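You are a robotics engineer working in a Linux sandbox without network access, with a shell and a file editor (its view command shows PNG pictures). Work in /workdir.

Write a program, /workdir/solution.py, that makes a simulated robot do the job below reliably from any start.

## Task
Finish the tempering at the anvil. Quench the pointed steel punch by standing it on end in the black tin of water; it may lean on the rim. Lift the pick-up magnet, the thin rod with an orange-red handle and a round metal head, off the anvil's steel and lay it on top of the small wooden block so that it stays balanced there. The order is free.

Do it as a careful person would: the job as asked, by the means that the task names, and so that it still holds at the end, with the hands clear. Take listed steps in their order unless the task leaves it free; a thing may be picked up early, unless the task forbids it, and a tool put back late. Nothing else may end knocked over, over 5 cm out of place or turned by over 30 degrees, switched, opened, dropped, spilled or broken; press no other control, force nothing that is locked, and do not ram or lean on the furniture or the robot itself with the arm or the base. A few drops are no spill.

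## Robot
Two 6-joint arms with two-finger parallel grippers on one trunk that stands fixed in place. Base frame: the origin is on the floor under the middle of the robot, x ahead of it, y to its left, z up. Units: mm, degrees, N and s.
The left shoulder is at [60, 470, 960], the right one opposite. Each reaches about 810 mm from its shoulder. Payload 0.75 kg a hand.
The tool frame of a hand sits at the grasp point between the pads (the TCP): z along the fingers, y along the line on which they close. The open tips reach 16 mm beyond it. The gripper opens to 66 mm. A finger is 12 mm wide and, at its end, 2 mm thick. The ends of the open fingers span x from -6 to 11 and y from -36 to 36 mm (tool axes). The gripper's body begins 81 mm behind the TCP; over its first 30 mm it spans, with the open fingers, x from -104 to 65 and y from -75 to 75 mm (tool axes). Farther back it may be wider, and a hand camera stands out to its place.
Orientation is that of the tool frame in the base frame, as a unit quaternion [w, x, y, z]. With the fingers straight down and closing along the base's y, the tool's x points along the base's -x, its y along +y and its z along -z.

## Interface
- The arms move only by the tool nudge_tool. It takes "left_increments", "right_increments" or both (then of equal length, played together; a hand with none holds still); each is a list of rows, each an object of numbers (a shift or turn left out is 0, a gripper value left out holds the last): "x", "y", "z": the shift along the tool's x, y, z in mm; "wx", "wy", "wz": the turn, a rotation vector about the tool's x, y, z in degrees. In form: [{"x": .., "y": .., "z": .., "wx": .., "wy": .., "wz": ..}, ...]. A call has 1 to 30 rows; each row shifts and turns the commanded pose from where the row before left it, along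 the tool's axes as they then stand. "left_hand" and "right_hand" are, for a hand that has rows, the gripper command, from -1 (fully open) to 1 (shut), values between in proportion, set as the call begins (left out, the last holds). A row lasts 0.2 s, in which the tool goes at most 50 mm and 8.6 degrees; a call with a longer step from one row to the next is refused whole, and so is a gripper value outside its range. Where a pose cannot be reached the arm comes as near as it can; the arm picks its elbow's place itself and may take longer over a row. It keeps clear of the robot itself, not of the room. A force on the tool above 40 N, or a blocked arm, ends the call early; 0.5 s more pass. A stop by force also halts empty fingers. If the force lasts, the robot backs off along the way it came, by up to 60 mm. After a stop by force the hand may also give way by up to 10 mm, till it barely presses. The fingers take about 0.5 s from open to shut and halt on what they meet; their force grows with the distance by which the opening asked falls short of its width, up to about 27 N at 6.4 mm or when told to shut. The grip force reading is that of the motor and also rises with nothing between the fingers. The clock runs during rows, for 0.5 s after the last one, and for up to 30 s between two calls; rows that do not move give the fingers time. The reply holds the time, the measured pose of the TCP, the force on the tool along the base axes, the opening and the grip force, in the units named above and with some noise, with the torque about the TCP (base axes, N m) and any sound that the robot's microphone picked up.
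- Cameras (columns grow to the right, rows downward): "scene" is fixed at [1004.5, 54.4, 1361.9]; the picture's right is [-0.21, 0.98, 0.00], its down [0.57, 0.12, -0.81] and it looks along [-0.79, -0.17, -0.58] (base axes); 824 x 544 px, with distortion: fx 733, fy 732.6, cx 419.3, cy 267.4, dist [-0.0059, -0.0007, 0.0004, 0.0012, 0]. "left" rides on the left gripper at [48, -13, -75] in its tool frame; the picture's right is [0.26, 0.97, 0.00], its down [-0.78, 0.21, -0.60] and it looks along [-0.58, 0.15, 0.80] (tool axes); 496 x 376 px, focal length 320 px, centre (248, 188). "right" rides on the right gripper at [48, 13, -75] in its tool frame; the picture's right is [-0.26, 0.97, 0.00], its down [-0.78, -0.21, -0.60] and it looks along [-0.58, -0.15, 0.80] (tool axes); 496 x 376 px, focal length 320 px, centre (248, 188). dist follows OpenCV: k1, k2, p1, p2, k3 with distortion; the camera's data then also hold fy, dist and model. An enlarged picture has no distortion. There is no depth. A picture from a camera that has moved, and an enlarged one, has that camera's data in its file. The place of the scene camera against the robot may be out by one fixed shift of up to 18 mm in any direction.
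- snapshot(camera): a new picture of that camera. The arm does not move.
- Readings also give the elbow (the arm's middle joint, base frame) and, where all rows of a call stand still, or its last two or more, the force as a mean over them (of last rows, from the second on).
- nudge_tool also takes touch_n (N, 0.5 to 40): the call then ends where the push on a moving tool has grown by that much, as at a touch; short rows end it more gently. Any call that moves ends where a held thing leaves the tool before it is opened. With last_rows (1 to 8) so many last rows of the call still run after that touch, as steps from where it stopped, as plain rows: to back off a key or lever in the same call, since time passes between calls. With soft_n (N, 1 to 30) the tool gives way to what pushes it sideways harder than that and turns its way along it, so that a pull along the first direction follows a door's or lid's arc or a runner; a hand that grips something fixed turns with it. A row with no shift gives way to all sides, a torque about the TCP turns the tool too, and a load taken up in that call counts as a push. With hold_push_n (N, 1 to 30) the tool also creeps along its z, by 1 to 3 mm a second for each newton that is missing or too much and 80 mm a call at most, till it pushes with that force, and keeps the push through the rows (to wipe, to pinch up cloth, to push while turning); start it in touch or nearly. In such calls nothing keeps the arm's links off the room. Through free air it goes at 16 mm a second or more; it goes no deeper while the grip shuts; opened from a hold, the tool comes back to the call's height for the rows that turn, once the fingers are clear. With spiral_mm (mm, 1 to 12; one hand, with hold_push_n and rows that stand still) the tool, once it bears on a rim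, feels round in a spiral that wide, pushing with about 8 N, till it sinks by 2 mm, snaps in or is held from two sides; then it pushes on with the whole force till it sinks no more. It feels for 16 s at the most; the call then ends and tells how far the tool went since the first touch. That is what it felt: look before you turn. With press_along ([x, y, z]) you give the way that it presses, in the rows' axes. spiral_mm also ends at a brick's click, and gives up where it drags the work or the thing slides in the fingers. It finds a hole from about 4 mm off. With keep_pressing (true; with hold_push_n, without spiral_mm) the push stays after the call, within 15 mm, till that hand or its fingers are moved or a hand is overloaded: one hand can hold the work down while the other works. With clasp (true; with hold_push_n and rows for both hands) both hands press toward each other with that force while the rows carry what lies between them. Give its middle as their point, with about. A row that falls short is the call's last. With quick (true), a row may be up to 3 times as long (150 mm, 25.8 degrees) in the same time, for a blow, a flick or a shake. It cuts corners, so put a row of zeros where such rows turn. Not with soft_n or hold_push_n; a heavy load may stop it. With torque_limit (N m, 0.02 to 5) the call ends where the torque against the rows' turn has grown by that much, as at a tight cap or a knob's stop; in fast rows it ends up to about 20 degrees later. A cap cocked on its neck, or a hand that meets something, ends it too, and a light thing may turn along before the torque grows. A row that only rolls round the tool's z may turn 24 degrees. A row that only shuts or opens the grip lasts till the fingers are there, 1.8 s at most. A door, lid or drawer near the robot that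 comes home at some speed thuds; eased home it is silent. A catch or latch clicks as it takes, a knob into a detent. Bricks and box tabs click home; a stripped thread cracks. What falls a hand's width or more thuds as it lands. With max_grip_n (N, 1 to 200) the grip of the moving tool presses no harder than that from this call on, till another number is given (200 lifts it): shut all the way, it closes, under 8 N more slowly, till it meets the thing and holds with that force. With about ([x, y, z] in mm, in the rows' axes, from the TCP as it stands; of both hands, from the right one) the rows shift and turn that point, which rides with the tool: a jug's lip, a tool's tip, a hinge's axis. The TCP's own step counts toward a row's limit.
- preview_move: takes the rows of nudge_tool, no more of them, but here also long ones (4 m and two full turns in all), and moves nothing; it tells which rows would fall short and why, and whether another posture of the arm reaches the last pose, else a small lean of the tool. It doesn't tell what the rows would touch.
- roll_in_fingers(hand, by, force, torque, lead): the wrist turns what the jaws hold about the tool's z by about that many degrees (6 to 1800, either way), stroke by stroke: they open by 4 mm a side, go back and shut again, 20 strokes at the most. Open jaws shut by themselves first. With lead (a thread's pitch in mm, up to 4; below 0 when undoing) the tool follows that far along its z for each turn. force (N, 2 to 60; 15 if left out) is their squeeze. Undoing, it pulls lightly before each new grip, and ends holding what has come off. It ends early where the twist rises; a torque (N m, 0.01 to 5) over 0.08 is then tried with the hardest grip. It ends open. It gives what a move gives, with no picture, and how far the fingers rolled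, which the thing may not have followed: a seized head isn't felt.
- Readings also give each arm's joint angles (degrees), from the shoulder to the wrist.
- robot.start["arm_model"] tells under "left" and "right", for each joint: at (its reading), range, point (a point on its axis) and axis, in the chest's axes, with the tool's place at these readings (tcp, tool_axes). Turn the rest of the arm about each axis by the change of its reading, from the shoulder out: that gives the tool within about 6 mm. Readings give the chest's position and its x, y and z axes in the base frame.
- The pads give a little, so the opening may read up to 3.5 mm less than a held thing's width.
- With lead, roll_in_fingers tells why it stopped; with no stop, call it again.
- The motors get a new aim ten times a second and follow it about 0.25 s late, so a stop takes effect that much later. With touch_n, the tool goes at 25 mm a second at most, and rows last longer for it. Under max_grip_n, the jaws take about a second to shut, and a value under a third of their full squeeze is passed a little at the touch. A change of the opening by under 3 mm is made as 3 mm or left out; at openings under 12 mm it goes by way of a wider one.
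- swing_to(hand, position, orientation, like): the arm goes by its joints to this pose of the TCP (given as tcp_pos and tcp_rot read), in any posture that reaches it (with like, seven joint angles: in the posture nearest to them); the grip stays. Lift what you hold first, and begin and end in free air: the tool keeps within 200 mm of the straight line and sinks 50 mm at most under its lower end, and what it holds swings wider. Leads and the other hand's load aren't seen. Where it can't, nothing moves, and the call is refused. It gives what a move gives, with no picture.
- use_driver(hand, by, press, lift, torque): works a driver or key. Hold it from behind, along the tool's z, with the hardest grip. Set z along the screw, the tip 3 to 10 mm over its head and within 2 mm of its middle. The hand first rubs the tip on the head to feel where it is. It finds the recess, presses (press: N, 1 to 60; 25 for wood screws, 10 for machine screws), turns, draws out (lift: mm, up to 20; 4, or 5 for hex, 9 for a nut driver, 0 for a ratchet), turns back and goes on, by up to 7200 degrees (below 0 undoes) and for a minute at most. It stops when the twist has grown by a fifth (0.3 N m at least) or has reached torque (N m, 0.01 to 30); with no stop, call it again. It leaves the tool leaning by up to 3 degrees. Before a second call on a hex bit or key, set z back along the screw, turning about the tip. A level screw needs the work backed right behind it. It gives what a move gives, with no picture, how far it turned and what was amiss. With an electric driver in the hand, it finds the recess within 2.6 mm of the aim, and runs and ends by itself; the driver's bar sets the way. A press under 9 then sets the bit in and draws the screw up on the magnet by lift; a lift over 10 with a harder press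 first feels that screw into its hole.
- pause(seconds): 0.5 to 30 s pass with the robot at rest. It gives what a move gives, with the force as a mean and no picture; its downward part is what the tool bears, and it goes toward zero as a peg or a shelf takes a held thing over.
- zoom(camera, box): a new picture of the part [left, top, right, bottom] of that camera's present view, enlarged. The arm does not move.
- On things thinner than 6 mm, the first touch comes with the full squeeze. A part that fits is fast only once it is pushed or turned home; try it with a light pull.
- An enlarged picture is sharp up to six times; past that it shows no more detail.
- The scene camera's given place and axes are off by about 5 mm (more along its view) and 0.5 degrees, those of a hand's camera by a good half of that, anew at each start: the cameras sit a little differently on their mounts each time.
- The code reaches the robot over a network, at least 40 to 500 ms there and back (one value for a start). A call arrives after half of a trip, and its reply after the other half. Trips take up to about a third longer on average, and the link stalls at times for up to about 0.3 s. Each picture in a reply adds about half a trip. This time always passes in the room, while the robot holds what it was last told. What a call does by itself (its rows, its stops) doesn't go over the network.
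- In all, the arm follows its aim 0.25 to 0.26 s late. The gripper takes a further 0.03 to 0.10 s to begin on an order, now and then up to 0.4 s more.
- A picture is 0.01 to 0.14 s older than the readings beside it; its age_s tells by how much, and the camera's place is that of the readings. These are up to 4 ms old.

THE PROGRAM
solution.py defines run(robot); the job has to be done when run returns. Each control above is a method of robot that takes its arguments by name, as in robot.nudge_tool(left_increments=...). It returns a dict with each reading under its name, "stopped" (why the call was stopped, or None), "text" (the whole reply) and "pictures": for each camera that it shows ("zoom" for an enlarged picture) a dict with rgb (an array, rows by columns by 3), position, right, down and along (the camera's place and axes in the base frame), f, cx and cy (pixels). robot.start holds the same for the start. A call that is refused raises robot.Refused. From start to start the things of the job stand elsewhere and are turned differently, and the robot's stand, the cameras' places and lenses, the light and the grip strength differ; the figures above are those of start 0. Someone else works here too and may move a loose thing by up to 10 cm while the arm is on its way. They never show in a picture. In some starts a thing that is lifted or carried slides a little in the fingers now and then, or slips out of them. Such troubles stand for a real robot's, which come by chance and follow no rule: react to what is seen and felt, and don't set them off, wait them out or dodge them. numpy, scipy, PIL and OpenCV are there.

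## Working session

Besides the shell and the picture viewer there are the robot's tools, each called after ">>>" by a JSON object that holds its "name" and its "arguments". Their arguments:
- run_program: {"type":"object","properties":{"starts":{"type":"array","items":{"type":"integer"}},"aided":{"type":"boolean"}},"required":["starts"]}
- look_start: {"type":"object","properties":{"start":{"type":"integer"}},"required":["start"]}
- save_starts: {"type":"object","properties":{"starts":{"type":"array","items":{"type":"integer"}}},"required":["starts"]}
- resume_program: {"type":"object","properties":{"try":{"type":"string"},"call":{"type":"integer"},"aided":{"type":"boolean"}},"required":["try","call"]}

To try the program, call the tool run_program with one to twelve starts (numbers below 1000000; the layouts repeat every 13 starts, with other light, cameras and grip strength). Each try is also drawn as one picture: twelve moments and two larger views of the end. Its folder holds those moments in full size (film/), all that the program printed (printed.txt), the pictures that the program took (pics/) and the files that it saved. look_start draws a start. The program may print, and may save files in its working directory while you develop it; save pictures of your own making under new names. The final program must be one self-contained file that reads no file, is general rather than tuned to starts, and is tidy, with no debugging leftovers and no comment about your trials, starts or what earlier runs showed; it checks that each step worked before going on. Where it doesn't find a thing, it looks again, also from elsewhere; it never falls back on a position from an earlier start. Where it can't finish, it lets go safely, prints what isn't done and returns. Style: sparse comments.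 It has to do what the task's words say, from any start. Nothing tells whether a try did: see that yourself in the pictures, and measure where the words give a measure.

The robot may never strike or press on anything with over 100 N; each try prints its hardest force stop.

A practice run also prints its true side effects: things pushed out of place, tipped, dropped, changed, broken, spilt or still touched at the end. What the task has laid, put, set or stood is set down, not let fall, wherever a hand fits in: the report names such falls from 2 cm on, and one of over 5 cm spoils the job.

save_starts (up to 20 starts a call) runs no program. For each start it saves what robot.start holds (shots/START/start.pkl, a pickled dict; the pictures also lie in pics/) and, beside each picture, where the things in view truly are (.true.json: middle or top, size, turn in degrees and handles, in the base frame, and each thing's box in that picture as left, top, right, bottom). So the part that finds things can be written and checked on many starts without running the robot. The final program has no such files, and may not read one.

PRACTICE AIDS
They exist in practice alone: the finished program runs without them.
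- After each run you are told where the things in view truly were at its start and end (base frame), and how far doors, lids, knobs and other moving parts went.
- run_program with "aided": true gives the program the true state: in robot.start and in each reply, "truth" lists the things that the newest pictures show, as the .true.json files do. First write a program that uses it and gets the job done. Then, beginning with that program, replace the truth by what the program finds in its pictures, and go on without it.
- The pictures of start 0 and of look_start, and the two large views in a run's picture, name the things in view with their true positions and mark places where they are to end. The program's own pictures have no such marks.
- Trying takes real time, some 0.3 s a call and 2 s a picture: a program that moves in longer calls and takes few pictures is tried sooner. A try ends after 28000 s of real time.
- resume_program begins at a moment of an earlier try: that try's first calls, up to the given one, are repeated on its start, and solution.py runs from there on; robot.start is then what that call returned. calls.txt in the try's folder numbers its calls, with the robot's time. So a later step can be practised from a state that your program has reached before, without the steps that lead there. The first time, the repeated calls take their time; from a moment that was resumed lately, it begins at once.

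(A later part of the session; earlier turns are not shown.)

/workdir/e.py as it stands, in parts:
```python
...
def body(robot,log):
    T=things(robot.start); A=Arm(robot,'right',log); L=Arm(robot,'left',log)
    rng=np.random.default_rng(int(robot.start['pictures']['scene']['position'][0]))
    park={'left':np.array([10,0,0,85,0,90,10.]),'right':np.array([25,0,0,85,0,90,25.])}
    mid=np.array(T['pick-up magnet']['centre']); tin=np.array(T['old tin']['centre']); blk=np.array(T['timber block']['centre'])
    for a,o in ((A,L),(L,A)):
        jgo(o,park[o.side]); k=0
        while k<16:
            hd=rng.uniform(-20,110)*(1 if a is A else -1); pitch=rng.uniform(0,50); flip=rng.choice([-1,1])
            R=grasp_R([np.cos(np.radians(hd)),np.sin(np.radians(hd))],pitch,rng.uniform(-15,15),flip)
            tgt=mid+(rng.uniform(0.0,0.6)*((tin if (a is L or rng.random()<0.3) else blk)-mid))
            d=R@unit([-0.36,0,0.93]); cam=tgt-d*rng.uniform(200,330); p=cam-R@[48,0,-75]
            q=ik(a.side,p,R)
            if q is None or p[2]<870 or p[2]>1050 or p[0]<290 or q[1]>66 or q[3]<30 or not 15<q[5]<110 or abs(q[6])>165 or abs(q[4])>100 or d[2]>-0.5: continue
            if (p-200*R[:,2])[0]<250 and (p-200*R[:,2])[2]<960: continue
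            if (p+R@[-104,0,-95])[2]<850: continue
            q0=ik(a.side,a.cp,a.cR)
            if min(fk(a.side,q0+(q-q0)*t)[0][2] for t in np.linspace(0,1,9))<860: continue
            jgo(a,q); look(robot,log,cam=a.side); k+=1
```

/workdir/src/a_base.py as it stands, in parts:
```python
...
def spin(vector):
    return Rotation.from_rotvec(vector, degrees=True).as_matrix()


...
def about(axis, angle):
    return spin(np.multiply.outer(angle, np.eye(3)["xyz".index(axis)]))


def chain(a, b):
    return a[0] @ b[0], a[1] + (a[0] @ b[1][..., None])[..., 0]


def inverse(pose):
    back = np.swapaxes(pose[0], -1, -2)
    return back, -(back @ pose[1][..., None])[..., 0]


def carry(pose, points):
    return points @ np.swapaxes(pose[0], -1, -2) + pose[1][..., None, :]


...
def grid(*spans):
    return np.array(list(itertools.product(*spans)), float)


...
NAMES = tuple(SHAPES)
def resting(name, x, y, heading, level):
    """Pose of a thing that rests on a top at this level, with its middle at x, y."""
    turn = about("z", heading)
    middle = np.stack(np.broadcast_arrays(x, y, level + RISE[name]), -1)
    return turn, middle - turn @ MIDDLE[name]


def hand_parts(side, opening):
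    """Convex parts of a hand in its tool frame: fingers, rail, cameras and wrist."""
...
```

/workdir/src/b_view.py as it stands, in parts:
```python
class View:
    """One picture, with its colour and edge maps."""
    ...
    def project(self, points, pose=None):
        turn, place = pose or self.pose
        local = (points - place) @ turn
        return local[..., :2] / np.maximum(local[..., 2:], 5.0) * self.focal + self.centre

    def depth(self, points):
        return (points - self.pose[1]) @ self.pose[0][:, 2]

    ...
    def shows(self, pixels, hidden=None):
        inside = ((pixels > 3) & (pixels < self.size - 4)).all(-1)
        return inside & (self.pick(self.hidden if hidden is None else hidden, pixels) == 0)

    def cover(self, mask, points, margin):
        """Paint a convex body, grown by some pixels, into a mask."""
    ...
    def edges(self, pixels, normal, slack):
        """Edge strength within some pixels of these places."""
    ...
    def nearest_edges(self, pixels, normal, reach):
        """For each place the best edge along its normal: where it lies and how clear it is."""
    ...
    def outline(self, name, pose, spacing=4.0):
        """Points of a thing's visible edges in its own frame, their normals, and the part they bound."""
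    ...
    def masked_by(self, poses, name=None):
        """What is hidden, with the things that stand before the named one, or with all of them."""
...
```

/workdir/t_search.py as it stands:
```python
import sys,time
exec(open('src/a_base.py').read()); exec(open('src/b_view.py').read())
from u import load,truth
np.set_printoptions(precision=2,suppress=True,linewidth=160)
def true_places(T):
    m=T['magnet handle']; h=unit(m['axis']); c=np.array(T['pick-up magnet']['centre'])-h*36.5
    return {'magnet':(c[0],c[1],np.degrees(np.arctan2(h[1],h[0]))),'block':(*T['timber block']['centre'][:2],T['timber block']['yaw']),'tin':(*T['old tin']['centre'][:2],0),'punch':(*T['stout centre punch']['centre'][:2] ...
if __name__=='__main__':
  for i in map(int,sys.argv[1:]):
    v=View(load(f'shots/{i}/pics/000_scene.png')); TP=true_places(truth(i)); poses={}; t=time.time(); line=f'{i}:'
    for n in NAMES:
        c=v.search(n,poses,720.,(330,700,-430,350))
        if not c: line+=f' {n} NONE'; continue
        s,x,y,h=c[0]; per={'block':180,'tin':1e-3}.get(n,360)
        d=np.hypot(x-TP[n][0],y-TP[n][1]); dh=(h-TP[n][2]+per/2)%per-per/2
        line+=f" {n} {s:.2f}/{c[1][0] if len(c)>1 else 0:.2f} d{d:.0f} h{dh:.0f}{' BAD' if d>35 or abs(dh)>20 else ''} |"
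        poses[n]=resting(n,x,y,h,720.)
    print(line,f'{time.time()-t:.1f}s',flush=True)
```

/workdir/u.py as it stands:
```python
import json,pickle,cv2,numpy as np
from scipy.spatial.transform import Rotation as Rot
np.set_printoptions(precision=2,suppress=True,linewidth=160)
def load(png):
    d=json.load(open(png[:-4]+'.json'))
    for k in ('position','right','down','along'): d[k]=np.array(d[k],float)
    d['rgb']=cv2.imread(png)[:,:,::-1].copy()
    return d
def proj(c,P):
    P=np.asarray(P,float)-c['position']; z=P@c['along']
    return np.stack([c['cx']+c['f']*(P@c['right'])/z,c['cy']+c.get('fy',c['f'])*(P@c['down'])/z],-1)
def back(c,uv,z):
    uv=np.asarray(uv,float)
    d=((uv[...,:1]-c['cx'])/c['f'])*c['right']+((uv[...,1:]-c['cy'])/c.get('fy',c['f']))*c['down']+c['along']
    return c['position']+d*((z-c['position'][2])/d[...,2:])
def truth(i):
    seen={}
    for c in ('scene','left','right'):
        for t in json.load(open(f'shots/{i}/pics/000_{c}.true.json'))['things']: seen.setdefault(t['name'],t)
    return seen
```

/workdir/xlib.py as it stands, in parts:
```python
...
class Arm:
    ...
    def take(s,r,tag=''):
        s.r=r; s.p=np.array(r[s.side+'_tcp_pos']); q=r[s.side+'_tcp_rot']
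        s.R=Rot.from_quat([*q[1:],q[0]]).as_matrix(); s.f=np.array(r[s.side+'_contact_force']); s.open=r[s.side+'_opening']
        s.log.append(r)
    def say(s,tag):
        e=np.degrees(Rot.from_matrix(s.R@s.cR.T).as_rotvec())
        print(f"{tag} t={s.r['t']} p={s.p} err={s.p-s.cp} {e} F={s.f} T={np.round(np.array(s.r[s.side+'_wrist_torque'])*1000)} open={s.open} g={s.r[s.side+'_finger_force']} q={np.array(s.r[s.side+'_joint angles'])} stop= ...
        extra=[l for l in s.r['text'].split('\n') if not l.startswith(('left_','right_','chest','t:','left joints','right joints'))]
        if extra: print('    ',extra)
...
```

>>> {"name": "run_program", "arguments": {"starts": [0,1,8,10], "aided": true}}

```text
start 0: the program ran to its end; ended at 216 s after 74 calls; force stops 0; side effects: none; picture: runs/008_start0/film.png
truly, at the start (base frame, mm): stout centre punch middle [445.0, -20.0, 731.0], turned 90.0 degrees; old tin middle [478.0, 128.0, 764.0], turned -156.0 degrees; pick-up magnet middle [498.0, -11.0, 728.0], turned 6.0 degrees; timber block middle [514.0, -268.0, 750.0], turned 133.0 degrees; gas forge plug middle [512.0, -505.0, 930.0], turned 90.0 degrees; magnet inner tube middle [502.0, -39.0, 728.0], slid to 74.0 (shut 0.0, open 74.0); magnet handle middle [505.0, -67.0, 728.0], slid to 85.0 (shut 0.0, open 85.0); gas forge cord middle [615.0, -531.0, 820.0]
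truly, at the end (base frame, mm): stout centre punch middle [445.0, -20.0, 731.0], turned 90.0 degrees; old tin middle [478.0, 128.0, 764.0], turned -156.0 degrees; pick-up magnet middle [498.0, -11.0, 728.0], turned 6.0 degrees; timber block middle [514.0, -268.0, 750.0], turned 133.0 degrees; magnet inner tube middle [502.0, -39.0, 728.0], slid to 74.0 (shut 0.0, open 74.0); magnet handle middle [505.0, -67.0, 728.0], slid to 85.0 (shut 0.0, open 85.0); gas forge plug middle [512.0, -505.0, 930.0], turned 90.0 degrees; gas forge cord middle [615.0, -531.0, 820.0]
truly, parts that move: magnet inner tube slides from 0 (shut) to 74 (open) mm: 74 at the start, 74 to 74 on the way, 74 at the end; magnet handle slides from 0 (shut) to 85 (open) mm: 85 at the start, 85 to 85 on the way, 85 at the end
] open=65.9 g=0.0 q=[ 55.5  44.    0.   42.3 -12.4  98.   33.2] stop=None
jgo t=141.7 p=[485.8 103.8 873.7] err=[ -0.8  -1.5 -13.6] [ 0.8  1.5 -0. ] F=[ 20.1 -14.7  -3. ] T=[ 280.  260. -100.] open=65.9 g=0.0 q=[ 36.5  36.1   0.   74.6  14.9  54.1 -71.8] stop=None
jgo t=148.8 p=[504.1  94.1 905.9] err=[-1.6 -0.5  5.5] [-0.4 -0.1 -0. ] F=[-19.8  10.8  -1.7] T=[  10. -300.  200.] open=65.9 g=0.1 q=[ 30.8  40.1   0.   64.5  31.9  64.5 119.5] stop=None
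jgo t=159.0 p=[427.   59.1 936. ] err=[  1.3   0.4 -14.4] [0.9 1.  0.5] F=[ 10.8 -14.8  -2.4] T=[-160.   50.    0.] open=65.9 g=0.0 q=[  56.6   26.1    0.    83.5  -31.5   50.  -104.1] stop=None
jgo t=161.8 p=[460.3  76.9 914.5] err=[-0.6 -1.7  9.7] [-0.6 -0.3  0.4] F=[ 1.2 -1.9  6.4] T=[360. 200.  50.] open=65.9 g=0.1 q=[  46.4   26.8    0.    84.9   -8.5   40.5 -156.9] stop=None
jgo t=167.8 p=[459.6  46.  891.6] err=[-0.6  0.2  2.7] [-0.1 -0.1 -0.2] F=[-9.4  9.   1.3] T=[200.  80.   0.] open=65.9 g=0.1 q=[46.2 48.5  0.  46.   1.6 80.  -3.2] stop=None
jgo t=173.8 p=[443.6  84.  859.2] err=[ -2.4  -0.8 -12.2] [ 0.8  1.1 -0.8] F=[ 13.6 -12.5  -6.1] T=[ 150.  240. -300.] open=65.9 g=0.1 q=[ 40.5  27.    0.  101.4  42.4  19.1 102.4] stop=None
jgo t=179.2 p=[385.7 153.2 915.5] err=[ 0.9  0.2 -8. ] [0.2 0.5 0.3] F=[10.7 -9.6 -3.3] T=[-250. -180.  110.] open=65.9 g=0.1 q=[ 43.7  11.6   0.  106.1   1.7  41.9   9.7] stop=None
jgo t=185.4 p=[474.4  96.9 880. ] err=[-2.1  0.4  3.3] [-0.2 -0.1 -0.4] F=[-13.1   8.7   2.9] T=[ 50. -90. -30.] open=65.9 g=0.0 q=[ 34.8  27.8   0.   95.9  47.4  28.2 130.4] stop=None
jgo t=194.5 p=[508.4 148.  963.2] err=[-0.4 -1.3  2.8] [-0.5  0.1  0.1] F=[-29.4  18.8  -8.3] T=[-220. -270.   60.] open=65.9 g=0.1 q=[ 33.4  48.1   0.   33.1   6.4 101.  -58. ] stop=None
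jgo t=200.7 p=[457.5  12.5 908.7] err=[  1.    1.7 -19.1] [ 1.3  1.1 -0. ] F=[ 20.7 -18.9  -0.3] T=[ 310.  120. -100.] open=65.9 g=0.1 q=[ 46.1  41.7   0.   57.9  10.1  61.5 119.2] stop=None
jgo t=203.5 p=[480.1 121.7 901.6] err=[ -1.3   0.5 -12.2] [ 0.3  1.6 -0.2] F=[18.8 -9.3 -5.1] T=[  40.  220. -310.] open=65.9 g=0.1 q=[26.1 29.8  0.  90.9 58.1 49.  81.4] stop=None
jgo t=209.3 p=[441.7  88.4 939.6] err=[-0.2  1.1  2.8] [-0.2  0.   0.5] F=[-16.2  15.7  -4.6] T=[-350. -210.   80.] open=65.9 g=0.2 q=[ 43.1  32.    0.   67.1   5.4  71.2 -10. ] stop=None
jgo t=215.1 p=[387.4  -0.7 913. ] err=[ 3.5 -0.9  8.2] [-0.8 -0.5  0.8] F=[ 1.2 -4.   6.5] T=[140.  50. 360.] open=65.9 g=0.0 q=[ 68.9  34.6   0.   81.1 -57.3  54.2 -93.1] stop=None

start 1: the program ran to its end; ended at 158 s after 71 calls; force stops 0; side effects: none; picture: runs/008_start1/film.png
truly, at the start (base frame, mm): stout centre punch middle [445.0, -20.0, 731.0], turned 90.0 degrees; old tin middle [441.0, 118.0, 764.0], turned -84.0 degrees; pick-up magnet middle [498.0, -10.0, 728.0], turned 6.0 degrees; timber block middle [505.0, -264.0, 750.0], turned 171.0 degrees; magnet handle middle [505.0, -67.0, 728.0], slid to 85.0 (shut 0.0, open 85.0); gas forge plug middle [512.0, -505.0, 930.0], turned 90.0 degrees
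truly, at the end (base frame, mm): stout centre punch middle [445.0, -20.0, 731.0], turned 90.0 degrees; old tin middle [441.0, 118.0, 764.0], turned -84.0 degrees; pick-up magnet middle [498.0, -10.0, 728.0], turned 6.0 degrees; timber block middle [505.0, -264.0, 750.0], turned 171.0 degrees; magnet inner tube middle [502.0, -39.0, 728.0], slid to 74.0 (shut 0.0, open 74.0); magnet handle middle [505.0, -67.0, 728.0], slid to 85.0 (shut 0.0, open 85.0); gas forge cord middle [615.0, -530.0, 820.0]; narrow wire brush middle [593.0, -41.0, 487.0], turned 94.0 degrees
truly, parts that move: magnet handle slides from 0 (shut) to 85 (open) mm: 85 at the start, 85 to 85 on the way, 85 at the end; magnet inner tube slides from 0 (shut) to 74 (open) mm: 74 at the start, 74 to 74 on the way, 74 at the end
n=66.0 g=0.0 q=[ 69.8  30.8   0.   91.4 -40.2  52.6  78.7] stop=None
jgo t=88.3 p=[445.6  37.6 888.2] err=[-1.2 -0.2  3.6] [-0.4 -0.3  0.2] F=[-13.   19.3  -0.7] T=[-190. -180.  -90.] open=66.0 g=0.0 q=[  55.7   42.5    0.    61.3  -24.2   66.8 -118.5] stop=None
jgo t=92.3 p=[418.3 175.5 928.2] err=[-0.7 -0.8 -8.8] [ 0.7  0.8 -0.5] F=[ 12.7 -10.7  -1.6] T=[ 290.  210. -140.] open=66.0 g=0.0 q=[ 37.7  12.6   0.  101.8   5.4  46.2 -55.3] stop=None
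jgo t=98.5 p=[469.3 101.6 896.8] err=[-2.6 -0.9  4. ] [-0.1 -0.2 -0.7] F=[-13.1   6.2   2.5] T=[ 110.   10. -160.] open=66.0 g=0.1 q=[30.6 29.6  0.  89.5 49.8 45.3 91. ] stop=None
jgo t=108.9 p=[423.2  27.3 933.4] err=[-0.5  2.4 -7.8] [0.7 0.7 0.5] F=[-4.2  7.7 -4.3] T=[-320.   10.  -30.] open=66.0 g=0.1 q=[  56.8   29.4    0.    77.8  -23.9   49.3 -148. ] stop=None
jgo t=110.8 p=[431.9  51.6 922.4] err=[ -1.2  -0.9 -11.9] [ 1.5  0.6 -0.2] F=[ 11.4 -16.2  -2.4] T=[370. 110.  40.] open=66.0 g=0.1 q=[  52.2   24.2    0.    89.9  -19.5   34.1 -144.4] stop=None
jgo t=117.4 p=[417.9  38.2 902.2] err=[-0.9 -0.1  3.7] [-0.1 -0.2 -0.3] F=[-14.5  18.4  -2.8] T=[-210. -260.  -90.] open=66.0 g=0.1 q=[51.9 42.3  0.  55.6 -4.6 77.1 42.2] stop=None
jgo t=123.4 p=[444.7  46.9 885.5] err=[  0.4   1.7 -14.8] [1.2 1.3 0.4] F=[ 11.7 -16.1  -3. ] T=[180. 230. 190.] open=66.0 g=0.1 q=[  53.2   31.5    0.    84.1  -25.6   39.  -112.5] stop=None
jgo t=128.8 p=[397.8 105.6 869.2] err=[ -1.6  -0.3 -10.4] [ 1.2  0.6 -0.7] F=[ 11.8 -12.6  -4.3] T=[330. 140. -90.] open=66.0 g=0.2 q=[46.7 22.4  0.  99.8  2.  36.2 10.2] stop=None
jgo t=131.0 p=[392.7  68.8 908.8] err=[-0.2  2.3  4.3] [-0.2 -0.1  0.1] F=[-11.2  15.3  -0.9] T=[-310.  -40.  -70.] open=66.0 g=0.1 q=[ 54.1  32.3   0.   72.5 -10.5  69.8  37.5] stop=None
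jgo t=136.4 p=[443.1  74.2 861.9] err=[-2.   0.2 -9.4] [0.7 0.9 0. ] F=[  8.9 -12.8  -2.3] T=[210. 210. 160.] open=66.0 g=0.1 q=[  50.7   32.3    0.    85.3  -19.8   42.2 -110.5] stop=None
jgo t=145.9 p=[449.7 143.6 908. ] err=[-0.6 -2.9 -9.4] [ 0.2  1.1 -0.6] F=[14.5 -8.5 -4.4] T=[  50.  150. -290.] open=66.0 g=0.1 q=[ 27.6  20.7   0.  103.5  57.4  40.3  91.3] stop=None
jgo t=147.7 p=[463.4 142.2 965.4] err=[-2.  -0.8  2.2] [-0.3  0.1 -0.1] F=[-14.    5.4  -3.2] T=[-130. -250.  220.] open=66.0 g=0.1 q=[26.4 20.8  0.  89.2 43.4 56.3 96.7] stop=None
jgo t=157.5 p=[420.   -4.9 882.9] err=[1.5 0.8 4.5] [-0.4  0.1  0.3] F=[-7.6 17.6  1.3] T=[-260.   90.  -80.] open=66.0 g=0.1 q=[  64.1   43.     0.    67.1  -42.9   58.8 -115.1] stop=None

start 8: the program ran to its end; ended at 159 s after 69 calls; force stops 0; side effects: none; picture: runs/008_start8/film.png
truly, at the start (base frame, mm): stout centre punch middle [445.0, 30.0, 731.0], turned 90.0 degrees; old tin middle [452.0, 165.0, 764.0], turned 67.0 degrees; pick-up magnet middle [498.0, 39.0, 728.0], turned 6.0 degrees; timber block middle [462.0, -82.0, 750.0], turned -73.0 degrees; magnet handle middle [505.0, -17.0, 728.0], slid to 85.0 (shut 0.0, open 85.0)
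truly, at the end (base frame, mm): stout centre punch middle [445.0, 30.0, 731.0], turned 90.0 degrees; old tin middle [452.0, 165.0, 764.0], turned 67.0 degrees; pick-up magnet middle [498.0, 39.0, 728.0], turned 6.0 degrees; timber block middle [462.0, -82.0, 750.0], turned -73.0 degrees; magnet handle middle [505.0, -17.0, 728.0], slid to 85.0 (shut 0.0, open 85.0); gas forge cord middle [615.0, -481.0, 820.0]
truly, parts that move: magnet handle slides from 0 (shut) to 85 (open) mm: 85 at the start, 85 to 85 on the way, 85 at the end; magnet inner tube slides from 0 (shut) to 74 (open) mm: 74 at the start, 74 to 74 on the way, 74 at the end
6] T=[ -40.  180. -350.] open=66.0 g=0.1 q=[ 32.5  16.    0.  116.5  64.7  20.   93.1] stop=None
jgo t=105.7 p=[403.9 154.7 905.6] err=[ -1.9   1.  -12.6] [0.7 1.4 0.1] F=[-0.3  1.2 -8.3] T=[-250. -200.  170.] open=66.0 g=0.0 q=[ 37.7  16.    0.  101.8  15.9  45.7   0.7] stop=None
jgo t=110.4 p=[473.1  62.  987.5] err=[ 0.6 -0.3  4.3] [-0.2 -0.1 -0.3] F=[-13.4  14.8  -4.8] T=[-170.  -70.  -20.] open=66.0 g=0.0 q=[ 43.1  47.8   0.   29.2   4.6  95.5 138.4] stop=None
jgo t=115.1 p=[358.1 131.  881.9] err=[ 0.8  0.3 -9.4] [0.9 0.8 0.4] F=[  9.9 -13.8  -4.1] T=[260. 220. 260.] open=66.0 g=0.0 q=[ 57.   18.1   0.  104.4 -26.5  47.2  51.7] stop=None
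jgo t=120.4 p=[479.5 113.9 897.3] err=[-1.6 -1.3  3.5] [-0.1  0.  -0.1] F=[-14.1  11.   -0.6] T=[ 50. -80.   0.] open=66.0 g=0.0 q=[  40.3   29.5    0.    81.5    0.2   48.4 -140.5] stop=None
jgo t=124.1 p=[482.6 190.2 881.8] err=[ -0.2  -3.1 -14.5] [ 0.3  1.2 -0.4] F=[16.6 -9.  -4.8] T=[  50. -440.   40.] open=66.0 g=0.1 q=[ 26.   28.1   0.   87.6  23.8  55.1 -78.9] stop=None
jgo t=128.3 p=[511.2  98.3 969.5] err=[ 1.5 -0.1  3.8] [-0.1  0.1  0.3] F=[-22.5  19.5  -7.2] T=[-330. -210.   20.] open=66.0 g=0.0 q=[  39.2   44.7    0.    38.6    0.7   87.1 -162.2] stop=None
jgo t=132.9 p=[445.  203.3 950. ] err=[  1.1  -1.9 -11.6] [ 0.7  1.3 -0.5] F=[12.5 -8.8 -1.2] T=[160. 150. -90.] open=66.0 g=0.0 q=[ 32.2  19.5   0.   85.    6.4  69.5 -45.3] stop=None
jgo t=135.4 p=[436.6 101.2 887.3] err=[-0.5  1.   4.7] [-0.1  0.  -0.4] F=[-13.3  14.    0. ] T=[ 60. 160.  30.] open=66.0 g=0.0 q=[46.  35.6  0.  70.6 -4.5 69.4 11.1] stop=None
jgo t=140.7 p=[396.9  76.  877.3] err=[ 1.6  0.6 -6.1] [0.5 0.2 0.7] F=[  5.9 -12.2  -2.7] T=[ 10.  60. 190.] open=66.0 g=0.1 q=[ 65.4  35.5   0.   85.4 -52.6  64.2 -82.5] stop=None
jgo t=147.0 p=[407.3 107.7 867. ] err=[ -0.6   0.2 -13.3] [ 1.3  1.  -0.5] F=[ 10.5 -12.1  -5.1] T=[100.  90. -40.] open=66.0 g=0.0 q=[46.6 25.7  0.  93.3 -1.2 44.8 51.8] stop=None
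jgo t=151.4 p=[485.  111.3 889. ] err=[-1.2 -1.2  4.3] [-0.1 -0.5 -0.6] F=[-16.3  11.4  -0.1] T=[ -70. -380.   30.] open=66.0 g=0.0 q=[ 36.   35.9   0.   71.3  13.3  60.5 152.9] stop=None
jgo t=156.7 p=[462.8 129.2 880.4] err=[0.9 0.2 4.6] [-0.1  0.1  0.2] F=[-16.1  12.9  -0.9] T=[-230. -280.  150.] open=66.0 g=0.0 q=[36.8 38.8  0.  66.3  9.5 74.3  1.2] stop=None
jgo t=158.6 p=[403.  142.2 938.2] err=[  2.4   0.4 -13. ] [ 1.   1.1 -0.3] F=[ 14.8 -14.2  -0.3] T=[250. 300.  30.] open=66.0 g=0.1 q=[46.4 22.6  0.  82.5 -6.7 70.9  1.9] stop=None

start 10: the program ran to its end; ended at 182 s after 71 calls; force stops 0; side effects: none; picture: runs/008_start10/film.png
truly, at the start (base frame, mm): stout centre punch middle [445.0, 30.0, 731.0], turned 90.0 degrees; old tin middle [482.0, 184.0, 764.0], turned 134.0 degrees; pick-up magnet middle [498.0, 40.0, 728.0], turned 6.0 degrees; timber block middle [534.0, -172.0, 750.0], turned -13.0 degrees; magnet inner tube middle [502.0, 11.0, 728.0], slid to 74.0 (shut 0.0, open 74.0); magnet handle middle [505.0, -17.0, 728.0], slid to 85.0 (shut 0.0, open 85.0)
truly, at the end (base frame, mm): stout centre punch middle [445.0, 30.0, 731.0], turned 90.0 degrees; old tin middle [482.0, 184.0, 764.0], turned 134.0 degrees; pick-up magnet middle [498.0, 40.0, 728.0], turned 6.0 degrees; timber block middle [534.0, -172.0, 750.0], turned -13.0 degrees; magnet inner tube middle [502.0, 11.0, 728.0], slid to 74.0 (shut 0.0, open 74.0); magnet handle middle [505.0, -17.0, 728.0], slid to 85.0 (shut 0.0, open 85.0); gas forge plug middle [512.0, -455.0, 930.0], turned 90.0 degrees; gas forge cord middle [615.0, -480.0, 820.0]; narrow wire brush middle [593.0, 9.0, 487.0], turned 94.0 degrees
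truly, parts that move: magnet inner tube slides from 0 (shut) to 74 (open) mm: 74 at the start, 74 to 74 on the way, 74 at the end; magnet handle slides from 0 (shut) to 85 (open) mm: 85 at the start, 85 to 85 on the way, 85 at the end
.0 g=0.1 q=[ 52.1  25.4   0.   82.9 -12.1  66.6  55.2] stop=None
jgo t=115.9 p=[403.6  62.3 898.7] err=[0.8 1.4 0.8] [-0.2  0.1  0.4] F=[-11.   17.8  -0.7] T=[-230.    0.  -10.] open=66.0 g=0.1 q=[ 55.5  36.3   0.   68.3 -16.   71.8  35.5] stop=None
jgo t=122.2 p=[416.6  49.6 945.3] err=[  1.7   0.  -15.6] [1.4 0.8 0.5] F=[  8.4 -13.7  -3.4] T=[100.  90. 100.] open=66.0 g=0.0 q=[  58.6   26.5    0.    81.1  -32.1   53.6 -136.4] stop=None
jgo t=127.8 p=[510.6 118.  874.8] err=[-0.2 -1.3  3.3] [ 0.  -0.3 -0.3] F=[-26.7  16.6  -2.7] T=[ -40. -380.   70.] open=66.0 g=0.1 q=[ 32.8  53.2   0.   41.4  15.   87.2 -42.9] stop=None
jgo t=130.0 p=[501.1 114.2 895.8] err=[ 1.3 -1.3  0.2] [-0.  -0.1  0.1] F=[-8.6  6.1 -1.5] T=[-260. -220.   70.] open=66.0 g=0.0 q=[ 34.2  53.6   0.   36.4  13.3  93.4 -19. ] stop=None
jgo t=135.4 p=[459.8 100.1 950.7] err=[  1.9   0.5 -15.6] [1.1 1.3 0.1] F=[ 19.2 -15.5   1.6] T=[210. 280. -60.] open=66.0 g=0.1 q=[ 41.   29.7   0.   69.4   5.2  67.1 130.2] stop=None
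jgo t=142.2 p=[492.1 198.  860.3] err=[ -2.4  -1.4 -13.7] [ 0.8  1.4 -0.1] F=[17.3 -6.6 -4.7] T=[  90.  240. -220.] open=66.0 g=0.0 q=[  22.2   29.     0.    93.7   37.4   46.6 -106.6] stop=None
jgo t=150.3 p=[509.5 103.7 944.6] err=[0.4 1.3 2. ] [-0.  -0.1  0.1] F=[-19.2  12.5  -3.9] T=[-240. -230.  100.] open=66.0 g=0.0 q=[ 33.5  37.4   0.   58.8  18.   69.8 143.5] stop=None
jgo t=156.6 p=[467.1 146.7 944. ] err=[  0.9  -0.4 -16.4] [1.  1.6 0.4] F=[11.1 -8.5 -3.4] T=[-250. -180.   90.] open=66.0 g=0.0 q=[ 37.1  35.5   0.   59.5   3.5  85.6 -25.2] stop=None
jgo t=159.7 p=[389.1 108.9 891.3] err=[  0.8   1.7 -12.1] [1.3 0.9 0.4] F=[ 12.1 -14.   -2.6] T=[110. 200.  40.] open=66.0 g=0.0 q=[50.1 21.4  0.  95.4 -8.  47.3 46.8] stop=None
jgo t=166.7 p=[441.1  85.3 924.8] err=[-0.3  1.8  1.4] [-0.2  0.   0.5] F=[-10.3  15.5  -2. ] T=[-310.  -30.  -80.] open=66.0 g=0.0 q=[  53.    27.3    0.    81.9  -26.6   54.1 -147.7] stop=None
jgo t=172.5 p=[513.7 185.2 932.2] err=[-2.  -1.3  1.1] [ 0.1 -0.4 -0.3] F=[-28.1  12.9  -5.6] T=[ -30. -320.   40.] open=66.0 g=0.1 q=[ 27.1  45.8   0.   44.5  13.7  96.3 -44.4] stop=None
jgo t=175.2 p=[399.4 208.2 926.7] err=[ 1.6  0.5 -8.2] [ 0.6  1.3 -0. ] F=[14.7 -8.3 -1.7] T=[ 50. 330. -10.] open=66.0 g=0.0 q=[ 33.4   8.5   0.  107.5  12.3  48.6  -2.1] stop=None
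jgo t=181.4 p=[459.9  48.9 903.5] err=[0.6 1.5 0.9] [-0.   0.1  0.2] F=[-12.9  20.5  -2.5] T=[-340.  -20.  -90.] open=66.0 g=0.1 q=[  54.4   40.8    0.    62.   -25.9   66.4 -132.8] stop=None
```

```bash
cd /workdir; cat > t_pose.py <<'E'
import sys,time,pickle
from t_search import *
from u import truth
def errpose(given,e):
    return spin(e[3:])@given[0], given[1]+e[:3]
def fitcam(v,poses,side,opening,tool):
    for part in hand_parts(side,opening)[:2]: v.cover(v.hidden,carry(tool,part),10)
    def gather():
        P,N=[],[]
        for n,p in poses.items():
            if v.depth(p[1])<40: continue
            a,b,_=v.outline(n,p); a=carry(p,a); k=v.shows(v.project(a),v.masked_by(poses,n)); P.append(a[k]); N.append(b[k])
        return np.vstack(P),np.vstack(N)
    P,N=gather(); px=v.project(P); best=(-1,)
    sh=grid(np.arange(-45,46,3),np.arange(-45,46,3))
    for roll in (-5,-2.5,0,2.5,5):
        R=about('z',roll)[:2,:2]; q=(px-px.mean(0))@R.T+px.mean(0)+sh[:,None]
        s=(v.edges(q,N@R.T,4)*v.shows(q)).mean(1); k=np.argmax(s)
        if s[k]>best[0]: best=(s[k],q[k])
    e=np.zeros(6); sig=np.array([8,8,8,4,4,4.])
    tgt=best[1]; w=np.ones(len(P))
    for it,reach in enumerate([0,8,6,5,4,3,3,2]):
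        if reach:
            P,N=gather(); tgt,w=v.nearest_edges(v.project(P),N,reach)
        for _ in range(3):
            res=lambda e: ((v.project(P,errpose(v.given,e))-tgt)*N).sum(1)
            r=res(e); J=np.stack([(res(e+d*1e-2)-r)/1e-2 for d in np.eye(6)],1)
            W=w/(1+(r/(max(reach,1)*0.4 if reach else 99))**2)/4
            H=J.T@(W[:,None]*J)+np.diag(sig**-2); e=e-np.linalg.solve(H,J.T@(W*r)+e/sig**2)
        v.pose=errpose(v.given,e)
    return e,H,(w*(abs(r)<1.2)).mean(),P
if __name__=='__main__':
  out=[]
  for st in (0,1,8,10):
    log=pickle.load(open(f'runs/008_start{st}/log.pkl','rb')); TP=true_places(truth(st)); poses={n:resting(n,*TP[n],720.) for n in NAMES}
    tiles=[]
    for r in log[1:]:
        if 'qc' in r: last=r
        for side,pic in r['pictures'].items():
            v=View(pic); q=last[side+'_tcp_rot']; tool=(Rotation.from_quat([*q[1:],q[0]]).as_matrix(),np.array(last[side+'_tcp_pos']))
            e,H,ok,P=fitcam(v,poses,side,66,tool)
            D=chain(v.pose,inverse(v.given)); tt=chain(D,tool)
            out.append(dict(st=st,side=side,q=np.array(last[side+'_joint angles']),qc=last['qc'],q0=last['q0'],e=e,H=H,ok=ok,given=v.given,tool=tool,true=tt))
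            if st in (0,8) and len(tiles)%16<7: print(st,side,out[-1]['q'].round(),'dp',(tt[1]-tool[1]).round(1),'rot',e[3:].round(1),'ok %.2f'%ok)
            im=pic['rgb'].copy(); im[v.hidden>0]//=2
            for u in v.project(P): cv2.circle(im,(int(round(u[0])),int(round(u[1]))),0,(0,255,0),-1)
            tiles.append(im)
    if st==8: cv2.imwrite('v/a.png',np.vstack([np.hstack(tiles[k:k+3]) for k in (0,16)])[:,:,::-1])
  pickle.dump(out,open('v/cam.pkl','wb')); print(np.array([o['ok'] for o in out]).round(2))
E
python3 t_pose.py
```

```text
Traceback (most recent call last):
  File "/workdir/t_pose.py", line 40, in <module>
    v=View(pic); q=last[side+'_tcp_rot']; tool=(Rotation.from_quat([*q[1:],q[0]]).as_matrix(),np.array(last[side+'_tcp_pos']))
                   ^^^^
NameError: name 'last' is not defined. Did you mean: 'list'?
```

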